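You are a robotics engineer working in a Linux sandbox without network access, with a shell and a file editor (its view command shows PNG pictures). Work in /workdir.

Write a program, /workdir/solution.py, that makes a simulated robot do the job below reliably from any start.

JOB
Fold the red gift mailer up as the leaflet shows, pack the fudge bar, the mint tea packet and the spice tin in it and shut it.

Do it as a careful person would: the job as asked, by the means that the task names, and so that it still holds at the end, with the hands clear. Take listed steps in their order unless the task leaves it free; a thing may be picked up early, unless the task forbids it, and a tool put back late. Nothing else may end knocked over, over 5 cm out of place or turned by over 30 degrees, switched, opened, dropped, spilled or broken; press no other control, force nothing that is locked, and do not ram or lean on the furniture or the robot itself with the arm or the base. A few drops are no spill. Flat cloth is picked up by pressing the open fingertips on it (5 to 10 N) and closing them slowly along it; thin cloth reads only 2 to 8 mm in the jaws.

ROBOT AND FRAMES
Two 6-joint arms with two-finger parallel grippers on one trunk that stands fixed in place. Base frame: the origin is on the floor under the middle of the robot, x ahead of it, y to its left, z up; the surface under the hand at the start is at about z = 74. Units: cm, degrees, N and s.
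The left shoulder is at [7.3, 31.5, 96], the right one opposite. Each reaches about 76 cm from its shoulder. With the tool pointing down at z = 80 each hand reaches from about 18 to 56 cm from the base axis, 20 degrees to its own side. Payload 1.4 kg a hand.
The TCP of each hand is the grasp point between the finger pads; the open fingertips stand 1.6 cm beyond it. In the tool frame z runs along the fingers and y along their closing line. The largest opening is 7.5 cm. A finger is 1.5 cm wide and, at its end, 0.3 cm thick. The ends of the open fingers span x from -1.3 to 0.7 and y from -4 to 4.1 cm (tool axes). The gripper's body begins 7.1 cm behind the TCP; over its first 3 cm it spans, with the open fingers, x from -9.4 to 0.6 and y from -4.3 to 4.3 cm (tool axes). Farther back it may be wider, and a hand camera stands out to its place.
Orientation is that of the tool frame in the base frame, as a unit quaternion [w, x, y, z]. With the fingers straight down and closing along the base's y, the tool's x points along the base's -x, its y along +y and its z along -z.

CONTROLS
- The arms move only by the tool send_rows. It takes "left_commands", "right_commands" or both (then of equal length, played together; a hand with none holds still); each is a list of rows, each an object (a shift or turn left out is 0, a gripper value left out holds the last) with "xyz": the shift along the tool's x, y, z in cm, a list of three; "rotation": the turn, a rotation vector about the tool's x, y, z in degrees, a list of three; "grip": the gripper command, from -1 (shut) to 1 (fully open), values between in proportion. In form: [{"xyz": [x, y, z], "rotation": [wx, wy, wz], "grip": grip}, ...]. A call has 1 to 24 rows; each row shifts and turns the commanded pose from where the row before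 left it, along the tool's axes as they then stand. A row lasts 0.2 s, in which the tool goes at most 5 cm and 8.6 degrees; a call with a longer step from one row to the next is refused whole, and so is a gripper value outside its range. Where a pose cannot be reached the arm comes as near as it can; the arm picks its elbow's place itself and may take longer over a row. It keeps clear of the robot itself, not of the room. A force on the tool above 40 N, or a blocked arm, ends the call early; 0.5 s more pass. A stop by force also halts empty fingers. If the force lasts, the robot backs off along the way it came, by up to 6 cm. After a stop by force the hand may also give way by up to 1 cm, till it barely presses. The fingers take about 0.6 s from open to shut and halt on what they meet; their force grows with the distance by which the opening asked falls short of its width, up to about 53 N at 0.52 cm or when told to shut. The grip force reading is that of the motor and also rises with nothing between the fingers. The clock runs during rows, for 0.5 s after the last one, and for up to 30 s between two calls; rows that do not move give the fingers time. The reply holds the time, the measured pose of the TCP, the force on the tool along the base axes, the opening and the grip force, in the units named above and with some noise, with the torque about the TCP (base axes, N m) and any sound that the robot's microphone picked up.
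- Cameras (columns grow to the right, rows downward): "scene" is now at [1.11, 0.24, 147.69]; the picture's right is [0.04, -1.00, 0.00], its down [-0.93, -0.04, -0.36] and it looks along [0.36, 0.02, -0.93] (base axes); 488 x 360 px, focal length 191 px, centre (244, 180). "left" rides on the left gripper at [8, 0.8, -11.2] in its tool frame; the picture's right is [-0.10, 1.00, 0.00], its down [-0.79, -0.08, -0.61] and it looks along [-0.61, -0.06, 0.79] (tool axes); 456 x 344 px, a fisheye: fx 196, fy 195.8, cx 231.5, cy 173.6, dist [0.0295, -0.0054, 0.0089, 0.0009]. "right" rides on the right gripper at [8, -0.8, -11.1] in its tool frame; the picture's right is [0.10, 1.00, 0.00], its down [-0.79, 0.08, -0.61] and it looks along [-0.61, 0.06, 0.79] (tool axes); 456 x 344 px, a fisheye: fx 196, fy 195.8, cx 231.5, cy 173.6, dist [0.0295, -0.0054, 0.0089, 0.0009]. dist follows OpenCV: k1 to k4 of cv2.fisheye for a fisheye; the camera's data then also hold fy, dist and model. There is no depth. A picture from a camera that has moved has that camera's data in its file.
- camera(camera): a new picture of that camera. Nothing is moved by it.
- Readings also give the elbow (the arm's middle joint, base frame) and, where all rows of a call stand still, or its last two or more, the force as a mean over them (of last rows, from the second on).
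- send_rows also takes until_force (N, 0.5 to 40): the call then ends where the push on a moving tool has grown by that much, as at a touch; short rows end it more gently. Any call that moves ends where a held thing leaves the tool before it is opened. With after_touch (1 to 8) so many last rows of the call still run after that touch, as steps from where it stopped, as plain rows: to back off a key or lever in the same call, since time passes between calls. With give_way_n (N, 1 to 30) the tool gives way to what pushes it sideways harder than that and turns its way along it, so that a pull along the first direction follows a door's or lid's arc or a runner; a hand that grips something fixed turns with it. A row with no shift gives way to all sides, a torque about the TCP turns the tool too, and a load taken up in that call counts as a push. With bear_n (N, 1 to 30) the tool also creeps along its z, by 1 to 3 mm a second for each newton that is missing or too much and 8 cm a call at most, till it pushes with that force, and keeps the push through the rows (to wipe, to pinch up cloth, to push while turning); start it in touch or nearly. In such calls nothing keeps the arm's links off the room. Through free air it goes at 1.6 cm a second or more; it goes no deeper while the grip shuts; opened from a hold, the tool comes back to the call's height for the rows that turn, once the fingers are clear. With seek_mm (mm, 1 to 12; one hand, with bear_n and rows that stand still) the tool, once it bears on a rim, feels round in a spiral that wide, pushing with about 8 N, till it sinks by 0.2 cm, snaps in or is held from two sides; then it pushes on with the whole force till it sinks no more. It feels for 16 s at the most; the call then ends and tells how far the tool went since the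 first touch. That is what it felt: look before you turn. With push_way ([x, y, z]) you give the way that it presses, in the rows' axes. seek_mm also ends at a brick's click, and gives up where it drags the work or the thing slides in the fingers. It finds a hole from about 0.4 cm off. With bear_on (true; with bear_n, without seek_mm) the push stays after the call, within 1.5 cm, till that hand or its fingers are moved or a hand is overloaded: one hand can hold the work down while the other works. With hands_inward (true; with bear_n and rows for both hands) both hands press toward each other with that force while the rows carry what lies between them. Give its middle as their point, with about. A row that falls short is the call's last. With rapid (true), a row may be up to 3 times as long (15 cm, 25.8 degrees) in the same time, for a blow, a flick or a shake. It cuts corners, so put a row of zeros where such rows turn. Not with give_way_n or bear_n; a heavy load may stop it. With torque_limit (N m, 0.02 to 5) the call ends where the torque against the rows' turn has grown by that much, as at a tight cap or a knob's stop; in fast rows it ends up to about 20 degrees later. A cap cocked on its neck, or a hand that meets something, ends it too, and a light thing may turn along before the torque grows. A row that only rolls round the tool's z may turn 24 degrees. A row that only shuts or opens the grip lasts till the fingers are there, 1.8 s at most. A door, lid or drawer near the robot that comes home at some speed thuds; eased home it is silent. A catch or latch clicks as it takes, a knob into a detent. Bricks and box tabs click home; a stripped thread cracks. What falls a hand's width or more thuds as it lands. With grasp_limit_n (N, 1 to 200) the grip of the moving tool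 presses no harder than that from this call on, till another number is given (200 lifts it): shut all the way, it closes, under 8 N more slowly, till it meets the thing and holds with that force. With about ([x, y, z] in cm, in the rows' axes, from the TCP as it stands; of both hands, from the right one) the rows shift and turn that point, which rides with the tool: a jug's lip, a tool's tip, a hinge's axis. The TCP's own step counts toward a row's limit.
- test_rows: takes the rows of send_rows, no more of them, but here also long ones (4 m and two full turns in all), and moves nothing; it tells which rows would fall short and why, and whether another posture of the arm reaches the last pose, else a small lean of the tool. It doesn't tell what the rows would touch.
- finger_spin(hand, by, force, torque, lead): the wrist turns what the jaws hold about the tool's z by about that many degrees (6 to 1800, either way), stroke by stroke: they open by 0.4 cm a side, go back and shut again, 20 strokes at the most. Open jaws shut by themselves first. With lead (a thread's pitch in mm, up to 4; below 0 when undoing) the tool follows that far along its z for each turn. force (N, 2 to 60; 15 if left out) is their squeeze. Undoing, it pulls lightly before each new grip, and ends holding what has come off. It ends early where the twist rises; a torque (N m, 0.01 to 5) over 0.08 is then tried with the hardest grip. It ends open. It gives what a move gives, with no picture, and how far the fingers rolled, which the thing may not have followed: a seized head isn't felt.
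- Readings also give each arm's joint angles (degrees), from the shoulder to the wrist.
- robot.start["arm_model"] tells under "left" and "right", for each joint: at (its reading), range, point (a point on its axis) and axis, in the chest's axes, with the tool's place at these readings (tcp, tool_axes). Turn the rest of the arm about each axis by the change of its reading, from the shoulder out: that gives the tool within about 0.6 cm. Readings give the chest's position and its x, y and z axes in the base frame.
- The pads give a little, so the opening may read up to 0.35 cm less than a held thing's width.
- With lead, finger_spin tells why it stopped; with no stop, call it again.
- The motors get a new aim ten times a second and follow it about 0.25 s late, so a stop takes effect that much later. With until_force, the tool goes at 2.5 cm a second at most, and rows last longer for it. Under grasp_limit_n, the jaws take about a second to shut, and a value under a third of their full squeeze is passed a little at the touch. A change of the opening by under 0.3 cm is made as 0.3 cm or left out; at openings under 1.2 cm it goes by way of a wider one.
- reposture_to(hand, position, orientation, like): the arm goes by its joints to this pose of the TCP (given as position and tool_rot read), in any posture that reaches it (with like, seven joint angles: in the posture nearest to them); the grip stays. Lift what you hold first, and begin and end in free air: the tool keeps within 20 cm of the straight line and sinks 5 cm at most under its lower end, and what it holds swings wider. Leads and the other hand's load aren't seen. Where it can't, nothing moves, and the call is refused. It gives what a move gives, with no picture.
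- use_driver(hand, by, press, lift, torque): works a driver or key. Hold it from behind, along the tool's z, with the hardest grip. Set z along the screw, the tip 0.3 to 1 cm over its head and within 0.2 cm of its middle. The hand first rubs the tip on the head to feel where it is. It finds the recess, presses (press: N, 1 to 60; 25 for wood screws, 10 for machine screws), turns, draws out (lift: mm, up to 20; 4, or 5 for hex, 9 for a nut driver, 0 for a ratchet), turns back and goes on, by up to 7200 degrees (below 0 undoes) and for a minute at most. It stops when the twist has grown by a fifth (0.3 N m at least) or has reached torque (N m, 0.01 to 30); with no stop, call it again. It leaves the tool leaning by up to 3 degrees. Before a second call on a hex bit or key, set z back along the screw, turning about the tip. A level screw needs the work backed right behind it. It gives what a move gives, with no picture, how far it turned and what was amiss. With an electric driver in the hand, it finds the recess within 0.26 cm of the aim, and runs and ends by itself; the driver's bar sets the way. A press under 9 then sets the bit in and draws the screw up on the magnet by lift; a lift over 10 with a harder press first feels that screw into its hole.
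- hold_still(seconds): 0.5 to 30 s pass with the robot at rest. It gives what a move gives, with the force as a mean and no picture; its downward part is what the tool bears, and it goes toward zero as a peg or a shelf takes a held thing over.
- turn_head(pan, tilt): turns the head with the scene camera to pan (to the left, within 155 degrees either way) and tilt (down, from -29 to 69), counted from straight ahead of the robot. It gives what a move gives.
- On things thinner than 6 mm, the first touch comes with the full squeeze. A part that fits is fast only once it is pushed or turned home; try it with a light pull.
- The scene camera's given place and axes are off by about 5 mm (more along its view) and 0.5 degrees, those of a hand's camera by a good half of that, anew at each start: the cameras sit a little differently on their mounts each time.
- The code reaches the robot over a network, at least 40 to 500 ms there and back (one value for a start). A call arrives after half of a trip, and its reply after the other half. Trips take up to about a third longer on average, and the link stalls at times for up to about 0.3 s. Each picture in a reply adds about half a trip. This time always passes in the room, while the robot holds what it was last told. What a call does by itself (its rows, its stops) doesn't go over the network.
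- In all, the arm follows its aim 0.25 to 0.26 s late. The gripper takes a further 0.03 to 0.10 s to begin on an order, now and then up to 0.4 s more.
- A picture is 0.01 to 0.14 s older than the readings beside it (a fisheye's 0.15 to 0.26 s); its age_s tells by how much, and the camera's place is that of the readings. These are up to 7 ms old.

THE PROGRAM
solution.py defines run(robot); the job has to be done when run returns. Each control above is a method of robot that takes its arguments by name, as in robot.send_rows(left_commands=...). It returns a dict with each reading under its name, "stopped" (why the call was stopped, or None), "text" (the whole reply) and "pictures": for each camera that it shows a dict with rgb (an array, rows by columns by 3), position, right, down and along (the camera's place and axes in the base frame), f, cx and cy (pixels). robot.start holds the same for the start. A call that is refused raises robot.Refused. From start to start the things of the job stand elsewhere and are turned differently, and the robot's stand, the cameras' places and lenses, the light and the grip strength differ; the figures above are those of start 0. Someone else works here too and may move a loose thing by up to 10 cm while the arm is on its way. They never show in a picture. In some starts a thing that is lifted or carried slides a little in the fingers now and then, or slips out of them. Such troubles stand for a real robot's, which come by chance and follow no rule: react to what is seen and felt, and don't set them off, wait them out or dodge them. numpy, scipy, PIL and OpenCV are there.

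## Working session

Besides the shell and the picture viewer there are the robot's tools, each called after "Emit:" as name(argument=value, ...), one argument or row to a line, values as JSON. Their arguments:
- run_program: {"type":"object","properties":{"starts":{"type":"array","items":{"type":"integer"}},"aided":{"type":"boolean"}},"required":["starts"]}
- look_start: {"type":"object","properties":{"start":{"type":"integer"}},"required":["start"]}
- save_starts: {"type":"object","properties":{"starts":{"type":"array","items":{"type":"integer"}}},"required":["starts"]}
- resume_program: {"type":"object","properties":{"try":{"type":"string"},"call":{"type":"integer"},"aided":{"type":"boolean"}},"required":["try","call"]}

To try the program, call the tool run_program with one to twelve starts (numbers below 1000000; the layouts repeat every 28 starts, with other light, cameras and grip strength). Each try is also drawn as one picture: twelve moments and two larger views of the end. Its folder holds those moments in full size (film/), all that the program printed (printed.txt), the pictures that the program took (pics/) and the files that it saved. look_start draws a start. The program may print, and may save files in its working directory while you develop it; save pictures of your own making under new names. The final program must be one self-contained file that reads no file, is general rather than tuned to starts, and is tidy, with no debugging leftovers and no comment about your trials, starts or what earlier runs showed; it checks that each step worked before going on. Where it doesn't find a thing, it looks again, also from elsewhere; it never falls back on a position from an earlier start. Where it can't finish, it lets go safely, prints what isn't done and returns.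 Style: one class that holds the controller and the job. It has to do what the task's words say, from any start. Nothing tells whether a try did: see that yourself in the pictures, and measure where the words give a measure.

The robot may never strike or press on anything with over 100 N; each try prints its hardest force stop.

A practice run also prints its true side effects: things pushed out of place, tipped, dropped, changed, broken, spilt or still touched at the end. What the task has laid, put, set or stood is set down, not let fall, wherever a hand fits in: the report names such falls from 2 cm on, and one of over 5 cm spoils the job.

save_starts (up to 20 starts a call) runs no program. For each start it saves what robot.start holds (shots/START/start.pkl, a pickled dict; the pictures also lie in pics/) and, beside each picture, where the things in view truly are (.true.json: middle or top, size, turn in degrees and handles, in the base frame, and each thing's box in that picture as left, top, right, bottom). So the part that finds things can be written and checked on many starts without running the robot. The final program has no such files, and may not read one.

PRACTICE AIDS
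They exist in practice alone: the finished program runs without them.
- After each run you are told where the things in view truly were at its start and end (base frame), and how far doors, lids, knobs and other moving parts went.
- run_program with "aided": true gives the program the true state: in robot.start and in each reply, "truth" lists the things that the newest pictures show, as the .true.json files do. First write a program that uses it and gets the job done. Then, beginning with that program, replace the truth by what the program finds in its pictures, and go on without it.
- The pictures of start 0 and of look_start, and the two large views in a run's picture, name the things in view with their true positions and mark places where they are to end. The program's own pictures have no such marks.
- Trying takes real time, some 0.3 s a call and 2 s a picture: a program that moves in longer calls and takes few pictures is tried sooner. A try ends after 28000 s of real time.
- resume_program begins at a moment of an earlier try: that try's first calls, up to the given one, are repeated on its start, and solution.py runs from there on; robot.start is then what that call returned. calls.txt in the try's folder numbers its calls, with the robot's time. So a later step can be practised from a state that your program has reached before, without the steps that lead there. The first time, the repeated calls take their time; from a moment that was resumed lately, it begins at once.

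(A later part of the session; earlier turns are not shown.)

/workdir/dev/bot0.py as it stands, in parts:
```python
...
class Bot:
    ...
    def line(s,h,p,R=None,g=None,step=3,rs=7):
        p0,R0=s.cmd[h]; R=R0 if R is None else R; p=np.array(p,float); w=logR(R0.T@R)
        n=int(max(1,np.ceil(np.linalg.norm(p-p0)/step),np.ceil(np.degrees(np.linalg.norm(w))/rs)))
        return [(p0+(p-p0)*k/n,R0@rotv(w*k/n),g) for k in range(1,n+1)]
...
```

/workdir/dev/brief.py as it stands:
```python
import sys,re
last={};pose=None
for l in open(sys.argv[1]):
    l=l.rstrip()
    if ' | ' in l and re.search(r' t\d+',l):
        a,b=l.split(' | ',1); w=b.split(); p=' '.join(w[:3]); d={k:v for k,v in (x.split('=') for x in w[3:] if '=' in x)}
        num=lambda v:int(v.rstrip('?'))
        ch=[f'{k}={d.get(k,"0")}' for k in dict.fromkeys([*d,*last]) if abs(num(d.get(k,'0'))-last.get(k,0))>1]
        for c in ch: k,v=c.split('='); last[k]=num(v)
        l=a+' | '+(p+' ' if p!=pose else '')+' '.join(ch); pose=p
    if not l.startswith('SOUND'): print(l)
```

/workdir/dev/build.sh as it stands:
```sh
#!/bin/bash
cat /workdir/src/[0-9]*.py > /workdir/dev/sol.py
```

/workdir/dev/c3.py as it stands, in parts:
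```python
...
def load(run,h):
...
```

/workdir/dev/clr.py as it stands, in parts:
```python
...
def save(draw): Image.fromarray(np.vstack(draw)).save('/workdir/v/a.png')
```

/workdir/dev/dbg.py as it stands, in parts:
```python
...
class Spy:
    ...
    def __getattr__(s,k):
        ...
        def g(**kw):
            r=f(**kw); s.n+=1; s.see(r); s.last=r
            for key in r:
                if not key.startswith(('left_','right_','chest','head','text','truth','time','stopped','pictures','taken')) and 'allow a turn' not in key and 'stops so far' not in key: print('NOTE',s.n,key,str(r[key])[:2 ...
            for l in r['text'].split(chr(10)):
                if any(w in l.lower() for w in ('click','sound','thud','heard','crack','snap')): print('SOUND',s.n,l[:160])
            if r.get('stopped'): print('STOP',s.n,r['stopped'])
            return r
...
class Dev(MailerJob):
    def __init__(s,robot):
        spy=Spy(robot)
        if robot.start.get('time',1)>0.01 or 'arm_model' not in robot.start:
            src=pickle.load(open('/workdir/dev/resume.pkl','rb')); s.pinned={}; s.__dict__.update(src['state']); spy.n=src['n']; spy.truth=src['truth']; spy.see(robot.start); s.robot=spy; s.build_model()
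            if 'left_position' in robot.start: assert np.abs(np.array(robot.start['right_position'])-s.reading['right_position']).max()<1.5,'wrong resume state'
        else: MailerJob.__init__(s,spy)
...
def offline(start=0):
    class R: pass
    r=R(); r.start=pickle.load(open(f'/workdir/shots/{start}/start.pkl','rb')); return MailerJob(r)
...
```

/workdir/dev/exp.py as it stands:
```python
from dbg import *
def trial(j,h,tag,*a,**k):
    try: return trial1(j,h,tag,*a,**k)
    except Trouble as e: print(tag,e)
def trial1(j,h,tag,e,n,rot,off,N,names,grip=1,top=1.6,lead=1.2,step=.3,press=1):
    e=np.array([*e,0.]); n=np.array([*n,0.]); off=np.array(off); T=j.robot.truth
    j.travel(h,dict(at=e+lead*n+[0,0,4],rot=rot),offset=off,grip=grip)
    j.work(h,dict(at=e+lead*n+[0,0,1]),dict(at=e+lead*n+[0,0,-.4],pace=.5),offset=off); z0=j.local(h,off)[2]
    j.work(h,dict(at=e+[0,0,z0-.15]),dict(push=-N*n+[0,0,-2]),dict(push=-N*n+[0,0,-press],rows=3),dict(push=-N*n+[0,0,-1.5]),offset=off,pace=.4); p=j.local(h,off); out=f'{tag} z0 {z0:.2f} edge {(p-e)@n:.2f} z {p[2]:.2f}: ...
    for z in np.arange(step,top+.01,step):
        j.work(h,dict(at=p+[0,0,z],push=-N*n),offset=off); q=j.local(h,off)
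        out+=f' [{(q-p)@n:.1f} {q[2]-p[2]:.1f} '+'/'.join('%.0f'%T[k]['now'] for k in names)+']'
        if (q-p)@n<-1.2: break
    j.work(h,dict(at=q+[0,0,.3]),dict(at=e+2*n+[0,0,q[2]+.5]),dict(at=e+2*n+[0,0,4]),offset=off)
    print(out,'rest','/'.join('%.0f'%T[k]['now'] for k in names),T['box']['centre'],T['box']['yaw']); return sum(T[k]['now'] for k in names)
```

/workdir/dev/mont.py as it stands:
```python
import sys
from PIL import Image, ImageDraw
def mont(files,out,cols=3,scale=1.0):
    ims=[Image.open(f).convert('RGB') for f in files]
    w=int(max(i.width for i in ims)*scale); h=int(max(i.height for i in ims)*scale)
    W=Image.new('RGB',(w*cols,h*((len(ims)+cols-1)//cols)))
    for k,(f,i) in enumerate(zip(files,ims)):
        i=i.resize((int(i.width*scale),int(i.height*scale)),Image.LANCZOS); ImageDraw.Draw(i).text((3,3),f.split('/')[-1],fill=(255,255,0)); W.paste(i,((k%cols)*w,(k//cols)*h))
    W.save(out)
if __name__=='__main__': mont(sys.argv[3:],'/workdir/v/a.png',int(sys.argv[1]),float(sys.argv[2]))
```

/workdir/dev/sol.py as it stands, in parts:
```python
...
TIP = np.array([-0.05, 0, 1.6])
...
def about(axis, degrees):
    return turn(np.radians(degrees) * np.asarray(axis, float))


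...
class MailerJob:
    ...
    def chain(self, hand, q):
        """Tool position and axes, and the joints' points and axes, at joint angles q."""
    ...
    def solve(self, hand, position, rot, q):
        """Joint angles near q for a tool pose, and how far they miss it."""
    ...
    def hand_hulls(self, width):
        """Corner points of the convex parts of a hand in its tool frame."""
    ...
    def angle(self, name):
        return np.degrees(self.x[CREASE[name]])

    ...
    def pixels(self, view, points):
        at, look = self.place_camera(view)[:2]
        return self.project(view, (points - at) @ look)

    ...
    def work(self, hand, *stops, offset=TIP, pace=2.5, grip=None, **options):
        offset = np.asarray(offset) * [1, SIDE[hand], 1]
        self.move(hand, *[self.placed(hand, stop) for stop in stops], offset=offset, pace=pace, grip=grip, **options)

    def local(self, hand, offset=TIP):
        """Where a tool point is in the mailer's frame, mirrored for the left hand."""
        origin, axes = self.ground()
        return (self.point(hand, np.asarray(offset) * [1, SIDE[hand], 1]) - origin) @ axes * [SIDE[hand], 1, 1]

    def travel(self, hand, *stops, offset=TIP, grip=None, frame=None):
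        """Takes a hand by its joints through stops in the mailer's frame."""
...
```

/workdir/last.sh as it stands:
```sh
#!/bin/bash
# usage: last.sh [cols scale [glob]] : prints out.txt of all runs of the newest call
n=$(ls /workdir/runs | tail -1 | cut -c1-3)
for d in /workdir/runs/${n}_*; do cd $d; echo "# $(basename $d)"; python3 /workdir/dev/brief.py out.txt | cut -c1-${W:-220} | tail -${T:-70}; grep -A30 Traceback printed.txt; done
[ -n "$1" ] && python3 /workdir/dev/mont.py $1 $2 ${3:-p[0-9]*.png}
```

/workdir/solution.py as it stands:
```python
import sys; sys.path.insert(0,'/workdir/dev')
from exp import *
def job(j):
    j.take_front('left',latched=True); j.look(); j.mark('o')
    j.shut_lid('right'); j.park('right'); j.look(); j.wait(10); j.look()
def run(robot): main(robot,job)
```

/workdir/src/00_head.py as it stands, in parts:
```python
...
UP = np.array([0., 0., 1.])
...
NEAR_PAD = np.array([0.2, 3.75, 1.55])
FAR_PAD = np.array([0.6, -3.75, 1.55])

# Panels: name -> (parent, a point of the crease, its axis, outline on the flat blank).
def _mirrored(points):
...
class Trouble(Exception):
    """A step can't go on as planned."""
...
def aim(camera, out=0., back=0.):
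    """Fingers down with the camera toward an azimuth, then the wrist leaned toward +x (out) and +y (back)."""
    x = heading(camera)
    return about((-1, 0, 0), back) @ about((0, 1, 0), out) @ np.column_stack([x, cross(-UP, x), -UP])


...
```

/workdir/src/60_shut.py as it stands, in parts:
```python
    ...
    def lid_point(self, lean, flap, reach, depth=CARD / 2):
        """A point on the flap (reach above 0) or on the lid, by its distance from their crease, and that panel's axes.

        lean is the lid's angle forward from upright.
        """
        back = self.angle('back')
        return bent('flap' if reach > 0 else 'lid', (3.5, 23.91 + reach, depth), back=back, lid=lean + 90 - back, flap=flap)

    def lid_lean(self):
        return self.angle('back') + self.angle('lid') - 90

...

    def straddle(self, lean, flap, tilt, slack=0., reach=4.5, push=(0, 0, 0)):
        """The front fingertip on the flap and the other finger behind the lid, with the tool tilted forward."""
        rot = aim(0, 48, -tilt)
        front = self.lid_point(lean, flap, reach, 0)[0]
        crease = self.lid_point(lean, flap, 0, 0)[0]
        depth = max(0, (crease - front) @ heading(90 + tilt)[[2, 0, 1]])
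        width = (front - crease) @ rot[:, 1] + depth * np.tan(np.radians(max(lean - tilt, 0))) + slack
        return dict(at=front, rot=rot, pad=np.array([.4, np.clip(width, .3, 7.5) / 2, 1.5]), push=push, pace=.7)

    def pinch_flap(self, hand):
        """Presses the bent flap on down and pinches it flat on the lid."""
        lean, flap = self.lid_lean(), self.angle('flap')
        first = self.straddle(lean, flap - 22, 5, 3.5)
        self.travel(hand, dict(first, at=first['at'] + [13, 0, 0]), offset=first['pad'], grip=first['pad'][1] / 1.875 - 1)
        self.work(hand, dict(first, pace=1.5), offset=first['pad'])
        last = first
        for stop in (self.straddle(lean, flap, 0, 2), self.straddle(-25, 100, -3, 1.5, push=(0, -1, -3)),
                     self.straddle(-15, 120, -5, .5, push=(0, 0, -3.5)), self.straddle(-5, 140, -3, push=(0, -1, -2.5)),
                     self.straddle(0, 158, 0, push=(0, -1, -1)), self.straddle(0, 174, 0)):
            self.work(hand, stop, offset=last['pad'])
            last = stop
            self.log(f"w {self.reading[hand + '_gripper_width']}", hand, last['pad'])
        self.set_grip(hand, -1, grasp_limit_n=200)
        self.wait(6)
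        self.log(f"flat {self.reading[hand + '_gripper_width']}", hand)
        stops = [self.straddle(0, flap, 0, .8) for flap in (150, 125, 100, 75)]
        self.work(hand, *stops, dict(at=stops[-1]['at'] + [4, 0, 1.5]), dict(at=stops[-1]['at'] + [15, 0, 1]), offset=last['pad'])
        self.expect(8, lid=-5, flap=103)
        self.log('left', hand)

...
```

Emit:
resume_program(
  try="068_start12",
  call=288,
  aided=true,
)

```text
start 12: the program ran to its end; ended at 731 s after 33 calls; force stops 0; side effects: none; picture: runs/070_start12/film.png
truly, at the start (base frame, cm): red gift mailer middle [42.2, 1.8, 74.1], turned -96.0 degrees; fudge bar middle [56.1, 19.9, 74.9], turned 15.0 degrees; red gift mailer inside top [42.6, 1.8, 74.3], turned -96.0 degrees; mint tea packet middle [46.1, 33.8, 74.9], turned 78.0 degrees; spice tin middle [44.4, -36.0, 74.9], turned -123.0 degrees; red gift mailer right front ear middle [31.9, -8.7, 74.1], turned to -0.0 degrees (shut 90.0, open 0.0); red gift mailer right wall top middle [40.5, -15.1, 74.1], turned to 0.0 degrees (shut 90.0, open 0.0); red gift mailer right outer wall middle [40.9, -11.1, 74.1], turned to -0.0 degrees (shut 90.0, open 0.0); red gift mailer right inner wall middle [40.1, -19.0, 74.1], turned to 0.0 degrees (shut 90.0, open 0.0); red gift mailer front wall middle [33.0, 2.8, 74.1], turned to -0.0 degrees (shut 90.0, open 0.0); red gift mailer right back ear middle [50.1, -10.6, 74.1], turned to 0.0 degrees (shut 90.0, open 0.0); red gift mailer back wall middle [51.5, 0.8, 74.1], turned to -0.0 degrees (shut 90.0, open 0.0); red gift mailer left front ear middle [34.3, 14.2, 74.1], turned to -0.0 degrees (shut 90.0, open 0.0); red gift mailer right lid wing middle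 [59.4, -11.0, 74.1], turned to 0.0 degrees (shut 90.0, open 0.0); red gift mailer left outer wall middle [43.6, 14.7, 74.1], turned to -0.0 degrees (shut 90.0, open 0.0); red gift mailer lid middle [60.6, -0.1, 74.1], turned to -0.0 degrees (shut 90.0, open 0.0)
truly, at the end (base frame, cm): red gift mailer middle [38.8, 0.6, 74.1], turned -92.0 degrees; fudge bar middle [56.2, 19.9, 74.9], turned 15.0 degrees; mint tea packet middle [46.1, 33.8, 74.9], turned 78.0 degrees; spice tin middle [44.4, -36.0, 74.9], turned -123.0 degrees; red gift mailer left wall top middle [39.2, 9.6, 81.5], turned to 85.6 degrees (shut 90.0, open 0.0); red gift mailer left outer wall middle [39.2, 9.9, 77.8], turned to 89.6 degrees (shut 90.0, open 0.0); red gift mailer left inner wall middle [39.2, 9.2, 77.9], turned to 93.8 degrees (shut 90.0, open 0.0); red gift mailer left lid wing middle [39.4, 8.2, 78.6], turned to 101.6 degrees (shut 90.0, open 0.0); red gift mailer lid middle [38.9, 0.6, 81.2], turned to 91.4 degrees (shut 90.0, open 0.0); red gift mailer front wall middle [33.2, 0.8, 77.8], turned to 89.3 degrees (shut 90.0, open 0.0); red gift mailer tuck flap middle [33.5, 0.8, 77.7], turned to 88.3 degrees (shut 90.0, open 0.0); red gift mailer back wall middle [44.4, 0.4, 77.8], turned to 91.0 degrees (shut 90.0, open 0.0); red gift mailer right wall top middle [38.5, -8.4, 81.5], turned to 80.4 degrees (shut 90.0, open 0.0); red gift mailer right lid wing middle [38.7, -7.4, 78.5], turned to 95.4 degrees (shut 90.0, open 0.0); red gift mailer right inner wall middle [38.5, -8.0, 78.0], turned to 99.0 degrees (shut 90.0, open 0.0); red gift mailer right outer wall middle [38.5, -8.7, 77.8], turned to 89.7 degrees (shut 90.0, open 0.0)
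truly, parts that move: red gift mailer right front ear turns from 90 (shut) to 0 (open) degrees: -0 at the start, -0 to -0 on the way, -0 at the end; red gift mailer right wall top turns from 90 (shut) to 0 (open) degrees: 0 at the start, 0 to 80.4 on the way, 80.4 at the end; red gift mailer right outer wall turns from 90 (shut) to 0 (open) degrees: -0 at the start, -0 to 89.7 on the way, 89.7 at the end; red gift mailer right inner wall turns from 90 (shut) to 0 (open) degrees: 0 at the start, 0 to 99 on the way, 99 at the end; red gift mailer front wall turns from 90 (shut) to 0 (open) degrees: -0 at the start, -0 to 91.1 on the way, 89.3 at the end; red gift mailer right back ear turns from 90 (shut) to 0 (open) degrees: 0 at the start, 0 to 0 on the way, 0 at the end; red gift mailer back wall turns from 90 (shut) to 0 (open) degrees: -0 at the start, -0 to 91 on the way, 91 at the end; red gift mailer left front ear turns from 90 (shut) to 0 (open) degrees: -0 at the start, -0 to -0 on the way, -0 at the end
```

```bash
cd /workdir; W=200 ./last.sh
```

```text
# 070_start12
292 front held 0.22 d -3.2,-5.6,4.2 at -3.4,-5.3,4.0 F -0,-1,12 | 37.6,0.7,74.1 -92 t0 front=91 back=89 lid=-16 flap=72? lfe=89? lbe=90? lw=102 lo=90 lt=86 li=94 rfe=90? rbe=90? rw=96 ro=90 rt=80 ri=9
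293 look | 
== o call 293 t=670.0
295 w 6.16 d 3.5,5.9,22.5 at 3.6,6.0,22.3 F 3,-8,-3 | 
296 w 6.78 d 3.5,3.5,20.8 at 3.8,3.9,20.3 F -3,8,1 | lid=-7 flap=75
297 w 6.47 d 3.5,1.9,19.2 at 3.9,2.1,18.7 F -1,7,2 | lid=-4 flap=95
298 w 4.87 d 3.5,2.0,17.9 at 3.9,2.2,17.3 F 0,-0,5 | flap=114
299 w 3.81 d 3.5,2.2,16.4 at 3.8,1.5,16.8 F 2,4,9 | lid=5
302 alone d 3.5,2.2,16.4 at 3.6,2.1,16.7 F 2,3,8 | 38.3,0.9,74.4 -93 t2 lid=10
303 w 3.81 d 3.5,1.0,15.8 at 3.7,1.2,16.5 F 1,5,6 | 38.3,0.9,74.2 -93 t0 
304 w 4.14 d 3.5,-0.3,14.9 at 3.7,-0.2,15.5 F -1,6,5 | 38.3,0.9,74.1 -93 t0 lid=20
305 w 3.81 d 3.5,-1.4,13.9 at 3.6,-1.1,14.7 F -1,1,5 | 38.6,0.9,74.1 -92 t0 back=91 lid=29
306 w 4.45 d 3.5,-2.4,12.6 at 3.6,-2.5,12.9 F 0,4,4 | 38.7,0.9,74.1 -92 t0 lid=42 flap=109
307 w 4.45 d 3.5,-3.1,11.1 at 3.7,-3.4,11.1 F -1,3,3 | lid=53
308 w 4.45 d 3.5,-3.6,9.6 at 3.5,-3.4,10.6 F 1,2,5 | 38.9,0.9,74.1 -92 t0 
309 w 4.4 d 3.5,-3.8,8.2 at 3.7,-4.2,7.9 F 1,-1,8 | 39.0,0.7,74.1 -92 t0 lid=72 flap=104
310 opened 4.5 d 3.5,-0.0,10.4 at 4.3,0.4,9.9 F 2,-4,3 | 38.8,0.6,74.1 -92 t0 
311 72 d 3.5,-0.4,9.6 at 4.3,-0.4,8.8 F 0,0,4 | lid=83 flap=97
312 81 d 3.5,-0.7,8.6 at 4.4,-0.9,7.7 F 1,1,5 | front=89 lid=91 flap=88
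313 90 d 3.5,-0.8,7.6 at 3.7,-0.2,7.7 F 1,0,7 | 
314 6 d 3.5,-0.8,7.6 at 3.6,-0.2,7.7 F 1,0,9 | 
315 10 d 3.5,-0.8,7.6 at 3.6,-0.4,7.5 F -0,2,10 | 
316 15 d 3.5,-0.8,7.6 at 3.8,-0.5,7.3 F 0,0,16 | 
319 look | 
321 look | 
== end call 321 t=730.8
```

View /workdir/runs/070_start12/film.png

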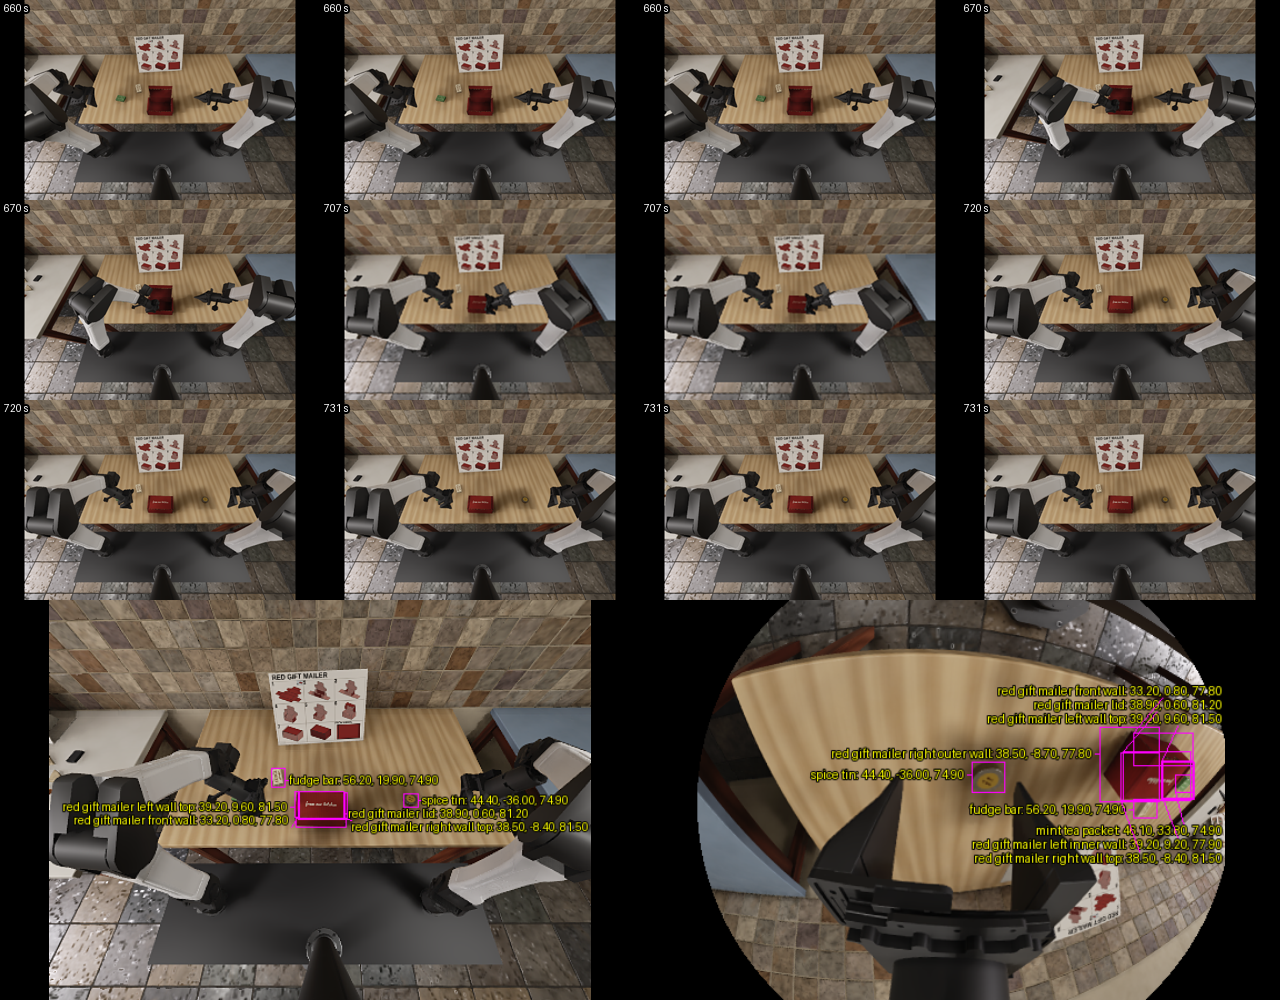

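```bash
cd /workdir; ls runs | tail -60 | tr '\n' ' '; echo; ls runs/*/p*_left.png runs/*/p*_right.png 2>/dev/null | awk -F/ '{print $2}' | uniq -c | tr '\n' ' '; cat dev/mont.py; for r in 060 064 066 070; do stat -c '%y' runs/${r}_start12/solution.py runs/${r}_start12/film.png; done
```

```text
014_start12 014_start20 015_start18 016_start18 017_start18 017_start23 017_start7 018_start18 019_start18 020_start18 021_start12 022_start12 023_start12 024_start12 025_start12 026_start12 027_start12 028_start12 029_start12 030_start12 031_start12 032_start12 033_start12 034_start12 035_start12 036_start12 037_start12 038_start12 039_start12 040_start12 041_start12 042_start12 043_start12 044_start12 045_start12 046_start12 047_start12 048_start12 049_start12 050_start12 051_start12 052_start12 053_start12 054_start12 055_start12 056_start12 057_start12 058_start12 059_start12 060_start12 061_start12 062_start12 063_start12 064_start12 065_start12 066_start12 067_start12 068_start12 069_start12 070_start12 
      1 005_start9       3 006_start12       6 007_start12       4 008_start12       5 009_start12       3 010_start12       2 011_start12       1 012_start12       1 013_start12      48 014_start12      48 014_start20      10 015_start18       2 016_start18       3 018_start18      10 021_start12       1 039_start12       2 048_start12       1 053_start12       1 054_start12       1 055_start12       2 058_start12       3 061_start12 import sys
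from PIL import Image, ImageDraw
def mont(files,out,cols=3,scale=1.0):
    ims=[Image.open(f).convert('RGB') for f in files]
    w=int(max(i.width for i in ims)*scale); h=int(max(i.height for i in ims)*scale)
    W=Image.new('RGB',(w*cols,h*((len(ims)+cols-1)//cols)))
    for k,(f,i) in enumerate(zip(files,ims)):
        i=i.resize((int(i.width*scale),int(i.height*scale)),Image.LANCZOS); ImageDraw.Draw(i).text((3,3),f.split('/')[-1],fill=(255,255,0)); W.paste(i,((k%cols)*w,(k//cols)*h))
    W.save(out)
if __name__=='__main__': mont(sys.argv[3:],'/workdir/v/a.png',int(sys.argv[1]),float(sys.argv[2]))
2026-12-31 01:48:15.859136340 +0000
1970-01-01 00:00:00.000000000 +0000
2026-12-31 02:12:51.065518221 +0000
1970-01-01 00:00:00.000000000 +0000
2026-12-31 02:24:19.086763712 +0000
1970-01-01 00:00:00.000000000 +0000
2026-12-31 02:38:15.623376100 +0000
1970-01-01 00:00:00.000000000 +0000
```

```bash
cd /workdir; python3 - <<'E'
p='src/60_shut.py'; s=open(p).read()
a=s.index("    def pinch_flap")
s=s[:a]+'''    def catch_flap(self, hand):
        """Presses the flap down on the wings, so that lid and flap make a wedge between the fingers."""
        lean, flap = self.lid_lean(), self.angle('flap')
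        first = self.straddle(lean, flap - 20, 0, 3, 5.5)
        self.travel(hand, dict(first, at=first['at'] + [13, 0, 1]), offset=first['pad'], grip=first['pad'][1] / 1.875 - 1)
        self.work(hand, dict(first, pace=1.5), self.straddle(.7 * lean, flap + 2, -3, 2, 5.2, 1),
                  self.straddle(-4, 86, -5, 1.5, 4.7, 2.5), self.straddle(-3, 102, -8, .5, 4.3, 3.5), self.wedge(0), offset=first['pad'])
        self.log(f"w {self.reading[hand + '_gripper_width']}", hand, WEDGE)

    def wedge(self, lean):
        return dict(self.straddle(lean, 123, max(lean - 33, -8), 0, 3.9, 3.5), pad=WEDGE)

    def shut_lid(self, hand):
        """Leads the wedge down until the flap is behind the front wall, then presses the lid home."""
        for lean in (10, 20, 30, 40, 48, 56, 65):
            stop = self.wedge(lean)
            self.work(hand, stop, offset=WEDGE)
            self.log(f"w {self.reading[hand + '_gripper_width']}", hand, WEDGE)
            if abs(self.local(hand, WEDGE)[2] - stop['at'][2] - .4) > 1.4:
                raise Trouble('the lid does not follow')
        wide = np.array([.4, -3.5, 1.5])
        self.work(hand, dict(rot=aim(0, 48, -3), pad=wide, push=(0, 0, -2.5), rows=8), offset=WEDGE * [1, -1, 1])
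        self.work(hand, *[dict(at=self.lid_point(lean, 100, -4.2, 0)[0], push=(0, 0, -2.5), pace=.6) for lean in (72, 81, 90)],
                  dict(push=(0, 0, -8), rows=6), offset=wide)
        self.log('pressed', hand, wide)
        self.work(hand, dict(at=self.local(hand, wide) + [0, 0, .5]), dict(at=(6, 0, 13), pace=1), dict(at=(20, 0, 14)), offset=wide)
'''
s=s.replace("slack=0., reach=4.5, push=(0, 0, 0)):","slack, reach, force=0.):").replace("push=push, pace=.7)","push=-force * UP, pace=.7)")
open(p,'w').write(s)
p='src/00_head.py'; s=open(p).read()
s=s.replace("FAR_PAD = np.array([0.6, -3.75, 1.55])\n","FAR_PAD = np.array([0.6, -3.75, 1.55])\nWEDGE = np.array([0.4, 1.9, 1.5])\n"); open(p,'w').write(s)
E
bash dev/build.sh; python3 - <<'E'
import json,pickle,numpy as np
from PIL import Image,ImageDraw
W=Image.new('RGB',(7*244,4*150))
for s in range(28):
    im=Image.open(f'/workdir/shots/{s}/pics/000_scene.png').crop((62,20,428,245)).resize((244,150),Image.LANCZOS); ImageDraw.Draw(im).text((2,2),str(s),fill=(255,255,0)); W.paste(im,(s%7*244,s//7*150))
W.save('/workdir/v/a.png')
for s in range(28):
    T=json.load(open(f'/workdir/shots/{s}/pics/000_scene.true.json'))['things']
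    print(s,*[f"{t['name'][:5]}({t['centre'][0]:.0f},{t['centre'][1]:.0f},{t['yaw']:.0f})" for t in T if 'mailer ' not in t['name']])
print([t for t in T if 'mailer ' not in t['name']])
E
```

```text
0 red g(32,9,-108) fudge(42,37,139) mint (55,30,-149) spice(58,-20,-178)
1 red g(38,-14,31) fudge(46,26,-28) mint (33,26,-66) spice(37,-45,127)
2 red g(32,11,-82) fudge(24,38,-154) mint (40,45,-33) spice(33,-22,-150)
3 red g(32,9,-81) fudge(33,46,-52) mint (22,46,142) spice(32,-22,-170)
4 red g(42,14,-111) fudge(53,41,-31) mint (68,34,-96) spice(46,-17,94)
5 red g(42,-4,-69) fudge(47,34,-78) mint (54,24,-162) spice(46,-38,-138)
6 red g(48,-15,-140) fudge(53,24,93) mint (70,13,30) spice(42,-40,91)
7 red g(37,5,50) fudge(31,36,80) mint (59,31,135) spice(51,-18,26)
8 red g(39,-12,44) fudge(31,40,157) mint (49,19,148) spice(43,-42,145)
9 red g(45,-10,-86) fudge(38,29,-105) mint (47,34,167) spice(43,-42,147)
10 red g(48,1,-3) fudge(48,47,-93) mint (30,44,-156) spice(48,-20,95)
11 red g(42,-6,-52) fudge(44,17,-98) mint (63,32,-51) spice(42,-30,-80)
12 red g(42,2,-96) fudge(56,20,15) mint (46,34,78) spice(44,-36,-123)
13 red g(44,1,-97) fudge(66,35,-103) mint (53,32,35) spice(55,-17,-122)
14 red g(35,15,-106) fudge(51,35,100) mint (60,36,-116) spice(55,-12,-172)
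15 red g(46,-12,-16) fudge(49,29,6) mint (30,8,-122) spice(40,-32,31)
16 red g(38,10,-97) fudge(31,50,-177) mint (36,40,-134) spice(40,-28,44)
17 red g(34,2,-74) fudge(33,42,-168) mint (42,28,-42) spice(51,-27,-121)
18 red g(42,2,-97) fudge(62,35,-135) mint (61,22,-63) spice(42,-44,39)
19 red g(47,1,160) fudge(40,32,-108) mint (65,36,26) spice(51,-31,-4)
20 red g(38,7,-80) fudge(50,51,-28) mint (42,39,45) spice(49,-28,59)
21 red g(42,4,-107) fudge(56,41,-113) mint (60,29,-4) spice(44,-36,-90)
22 red g(36,8,-74) fudge(63,31,-159) mint (54,46,141) spice(51,-28,-23)
23 red g(53,2,102) fudge(33,23,168) mint (44,34,10) spice(40,-31,176)
24 red g(34,10,138) fudge(28,31,73) mint (47,29,-53) spice(29,-29,83)
25 red g(40,9,-83) fudge(74,42,-56) mint (51,32,89) spice(38,-23,86)
26 red g(40,-4,-61) fudge(56,31,-8) mint (44,28,32) spice(35,-41,141)
27 red g(38,0,23) fudge(30,40,15) mint (46,42,136) spice(28,-31,37)
[{'name': 'red gift mailer', 'centre': [37.8, 0.0, 74.1], 'size': [18.6, 11.3, 0.3], 'yaw': 23.0, 'tilt': 0, 'foot_top_z': [74.0, 74.3], 'box': [220, 177, 257, 221]}, {'name': 'fudge bar', 'centre': [29.5, 40.1, 74.9], 'size': [8.5, 4.2, 1.8], 'yaw': 15.0, 'tilt': 0, 'foot_top_z': [74.0, 75.8], 'box': [131, 205, 144, 229]}, {'name': 'mint tea packet', 'centre': [45.8, 42.3, 74.9], 'size': [7.0, 4.8, 1.8], 'yaw': 136.0, 'tilt': 0, 'foot_top_z': [74.0, 75.8]}, {'name': 'spice tin', 'centre': [27.8, -31.1, 74.9], 'size': [5.4, 5.4, 1.8], 'yaw': 37.0, 'tilt': 0, 'foot_top_z': [74.0, 75.8], 'box': [314, 210, 329, 225]}]
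```

View /workdir/v/a.png

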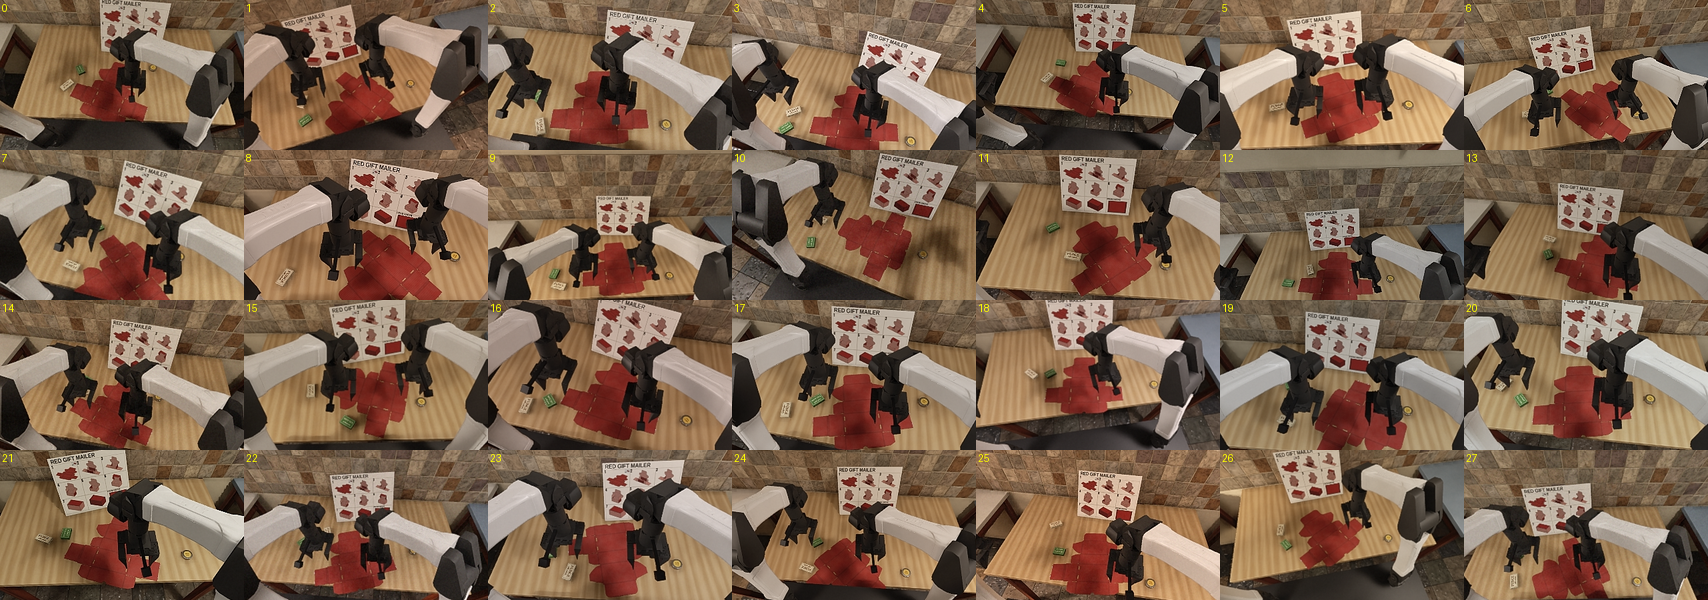

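```bash
cd /workdir/dev; cat > d1.py <<'E'
from dbg import *
import json
ims=[]
for s in range(28):
    j=offline(s); v=dict(j.robot.start['pictures']['scene'],name='scene'); v['at']=np.array(v['position'],float); v['axes']=np.column_stack([v['right'],v['down'],v['along']]); v['error']=np.zeros(7)
    xs,ys=np.meshgrid(np.arange(110,5,-.6),np.arange(80,-80,-.6),indexing='ij'); px=j.pixels(v,np.stack([xs,ys,xs*0+74],-1)).astype(np.float32)
    im=cv2.remap(v['rgb'],px[...,0],px[...,1],cv2.INTER_LINEAR)
    for x in (20,40,60,80): cv2.line(im,(0,int((110-x)/.6)),(6,int((110-x)/.6)),(0,255,255)); cv2.circle(im,(133,int((110-x)/.6)),1,(0,255,255),-1)
    for y in (-60,-40,-20,20,40,60): cv2.circle(im,(int((80-y)/.6),int(70/.6)),1,(0,255,255),-1)
    cv2.putText(im,f"{s} f{v['f']:.0f}",(2,12),0,.45,(255,255,0)); ims.append(im)
Image.fromarray(np.vstack([np.hstack(ims[i:i+7]) for i in range(0,28,7)])).save('/workdir/v/a.png')
E
python3 d1.py
```

```text
(no output)
```

View /workdir/v/a.png

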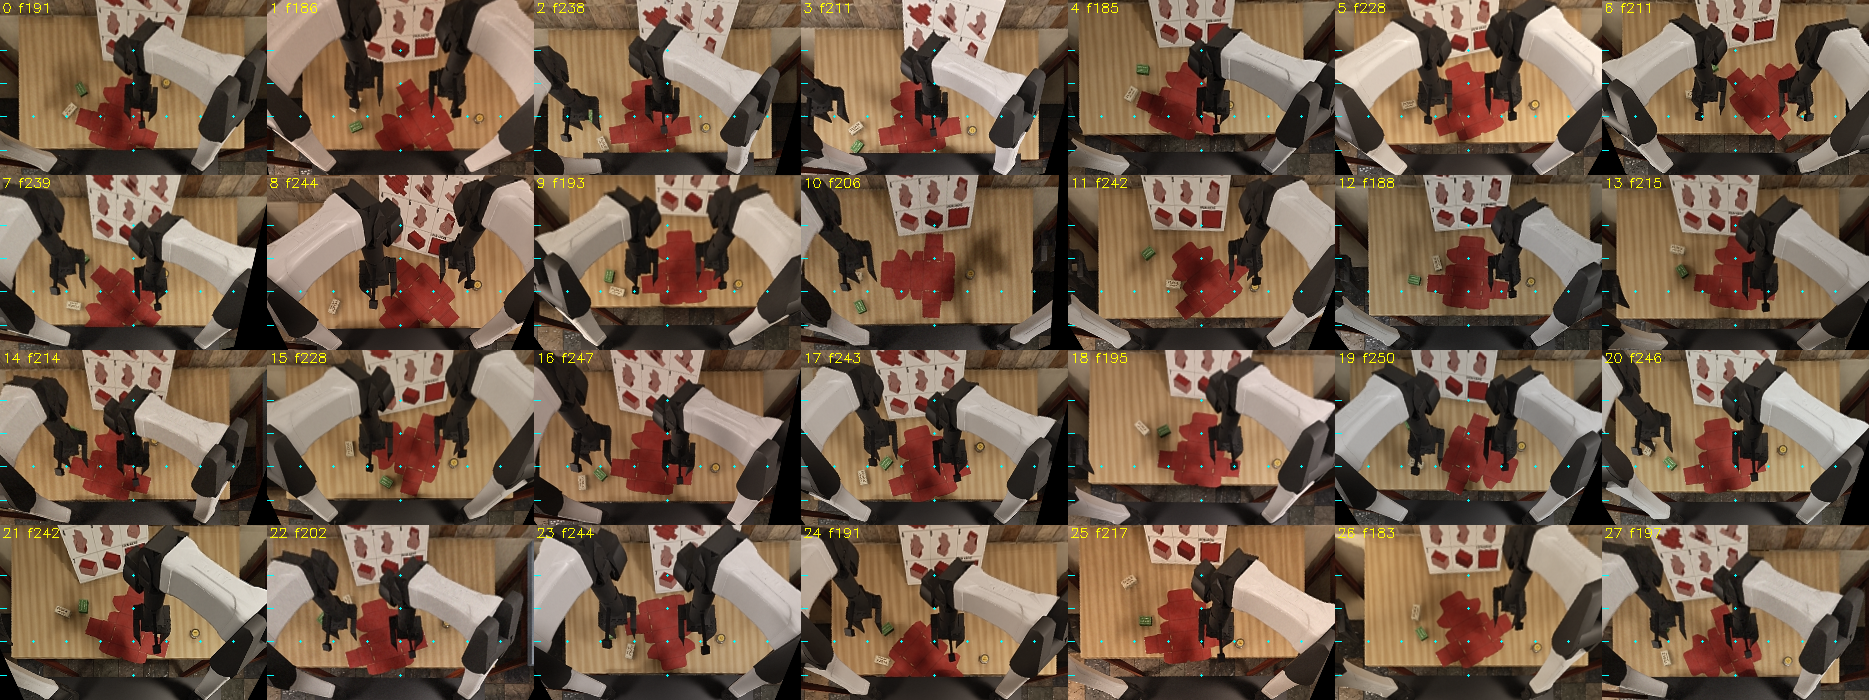

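```bash
cd /workdir/dev; cat > d1.py <<'E'
from dbg import *
j=offline(12); h='left'; A=j.arms[h]; print(np.degrees(A['limits']).T); print(A['points'][:3], A['axes'][:3])
J=A['points'][0]
def ok(R,rot,z=74.4):
    p=np.array([J[0]+R,J[1],z])-rot@TIP; best=None
    wrist=p+rot@[-4.4,0,-17]-J
    for roll in (0,1.3,-1.3):
        q,m=j.solve(h,p,rot,np.array([np.arctan2(wrist[1],wrist[0]),.5,1.4,.9,1.57,roll]))
        if m<.05: 
            P,Rr=j.chain(h,q)[:2]; low=min((P+H@Rr.T)[:,2].min() for H in j.hand_hulls(7.5 if abs(rot[2,1])<.2 else 0)[2:])
            return q,low
for name,f in [(f'cam-down lean{l} beta{b}',about(UP,b)@about((0,-1,0),l)@aim(180)) for l in (0,28,45) for b in (0,30,60,90)]+[(f'cam-side{s} lean{l} beta{b}',about(UP,b)@about((0,-1,0),l)@aim(s)) for s,l,b in ((90,0,0),(70,0,0),(90,30,0),(90,45,0),(90,65,0),(90,65,35),(90,65,-35),(65,45,0),(65,65,0),(150,50,0))]:
    last=None
    for R in np.arange(40,80,1.):
        r=ok(R,f)
        if r: last=R,r
    print(name,last and (last[0],np.degrees(last[1][0]).round(),round(last[1][1],1)))
E
python3 d1.py
```

```text
[[-148.  -88.    2.  -88.    2. -118.]
 [ 173.  118.  175.   88.  178.  118.]]
[[  5.97  30.01  91.91]
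 [  7.5   31.3   96.  ]
 [ 15.62  38.18 120.16]] [[ 0.    0.   -1.  ]
 [-0.65  0.76  0.  ]
 [-0.65  0.76  0.  ]]
cam-down lean0 beta0 (np.float64(49.0), array([ 0., 82., 21., 77., 90.,  0.]), np.float64(82.4))
cam-down lean0 beta30 (np.float64(49.0), array([-2., 77., 32., 71., 90., 28.]), np.float64(82.4))
cam-down lean0 beta60 (np.float64(51.0), array([-4., 81., 23., 76., 90., 56.]), np.float64(82.4))
cam-down lean0 beta90 (np.float64(53.0), array([-5., 80., 26., 75., 90., 85.]), np.float64(82.4))
cam-down lean28 beta0 (np.float64(61.0), array([ 0., 77., 33., 42., 90.,  0.]), np.float64(80.2))
cam-down lean28 beta30 (np.float64(60.0), array([  2.,  78.,  31.,  47., 105.,  29.]), np.float64(80.2))
cam-down lean28 beta60 (np.float64(57.0), array([  4.,  79.,  27.,  61., 115.,  61.]), np.float64(80.2))
cam-down lean28 beta90 (np.float64(53.0), array([  5.,  86.,  14.,  83., 118.,  96.]), np.float64(80.2))
cam-down lean45 beta0 (np.float64(68.0), array([ 0., 81., 32., 21., 90.,  0.]), np.float64(75.6))
cam-down lean45 beta30 (np.float64(66.0), array([  5.,  81.,  31.,  28., 114.,  26.]), np.float64(75.6))
cam-down lean45 beta60 (np.float64(60.0), array([  9.,  82.,  28.,  51., 131.,  61.]), np.float64(75.6))
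cam-down lean45 beta90 (np.float64(51.0), array([ 11.,  82.,  26.,  83., 134., 105.]), np.float64(75.6))
cam-side90 lean0 beta0 (np.float64(53.0), array([  5.,  80.,  26.,  74.,  90., -85.]), np.float64(82.4))
cam-side70 lean0 beta0 (np.float64(54.0), array([   4.,   76.,   34.,   70.,   90., -106.]), np.float64(82.4))
cam-side90 lean30 beta0 (np.float64(66.0), array([  4.,  84.,  25.,  41.,  92., -86.]), np.float64(79.2))
cam-side90 lean45 beta0 (np.float64(71.0), array([  4.,  86.,  29.,  20.,  93., -87.]), np.float64(77.0))
cam-side90 lean65 beta0 (np.float64(75.0), array([  4.,  94.,  30.,  -9.,  94., -88.]), np.float64(73.9))
cam-side90 lean65 beta35 (np.float64(68.0), array([ 13.,  94.,  27.,   3., 132., -65.]), np.float64(73.9))
cam-side90 lean65 beta-35 (np.float64(74.0), array([  -6.,   92.,   32.,   -3.,   54., -110.]), np.float64(73.9))
cam-side65 lean45 beta0 (np.float64(72.0), array([   4.,   86.,   32.,   16.,   93., -112.]), np.float64(74.5))
cam-side65 lean65 beta0 (np.float64(76.0), array([   4.,  104.,   14.,   -3.,   93., -113.]), np.float64(70.7))
cam-side150 lean50 beta0 (np.float64(70.0), array([  2.,  83.,  33.,  14.,  92., -29.]), np.float64(74.4))
```

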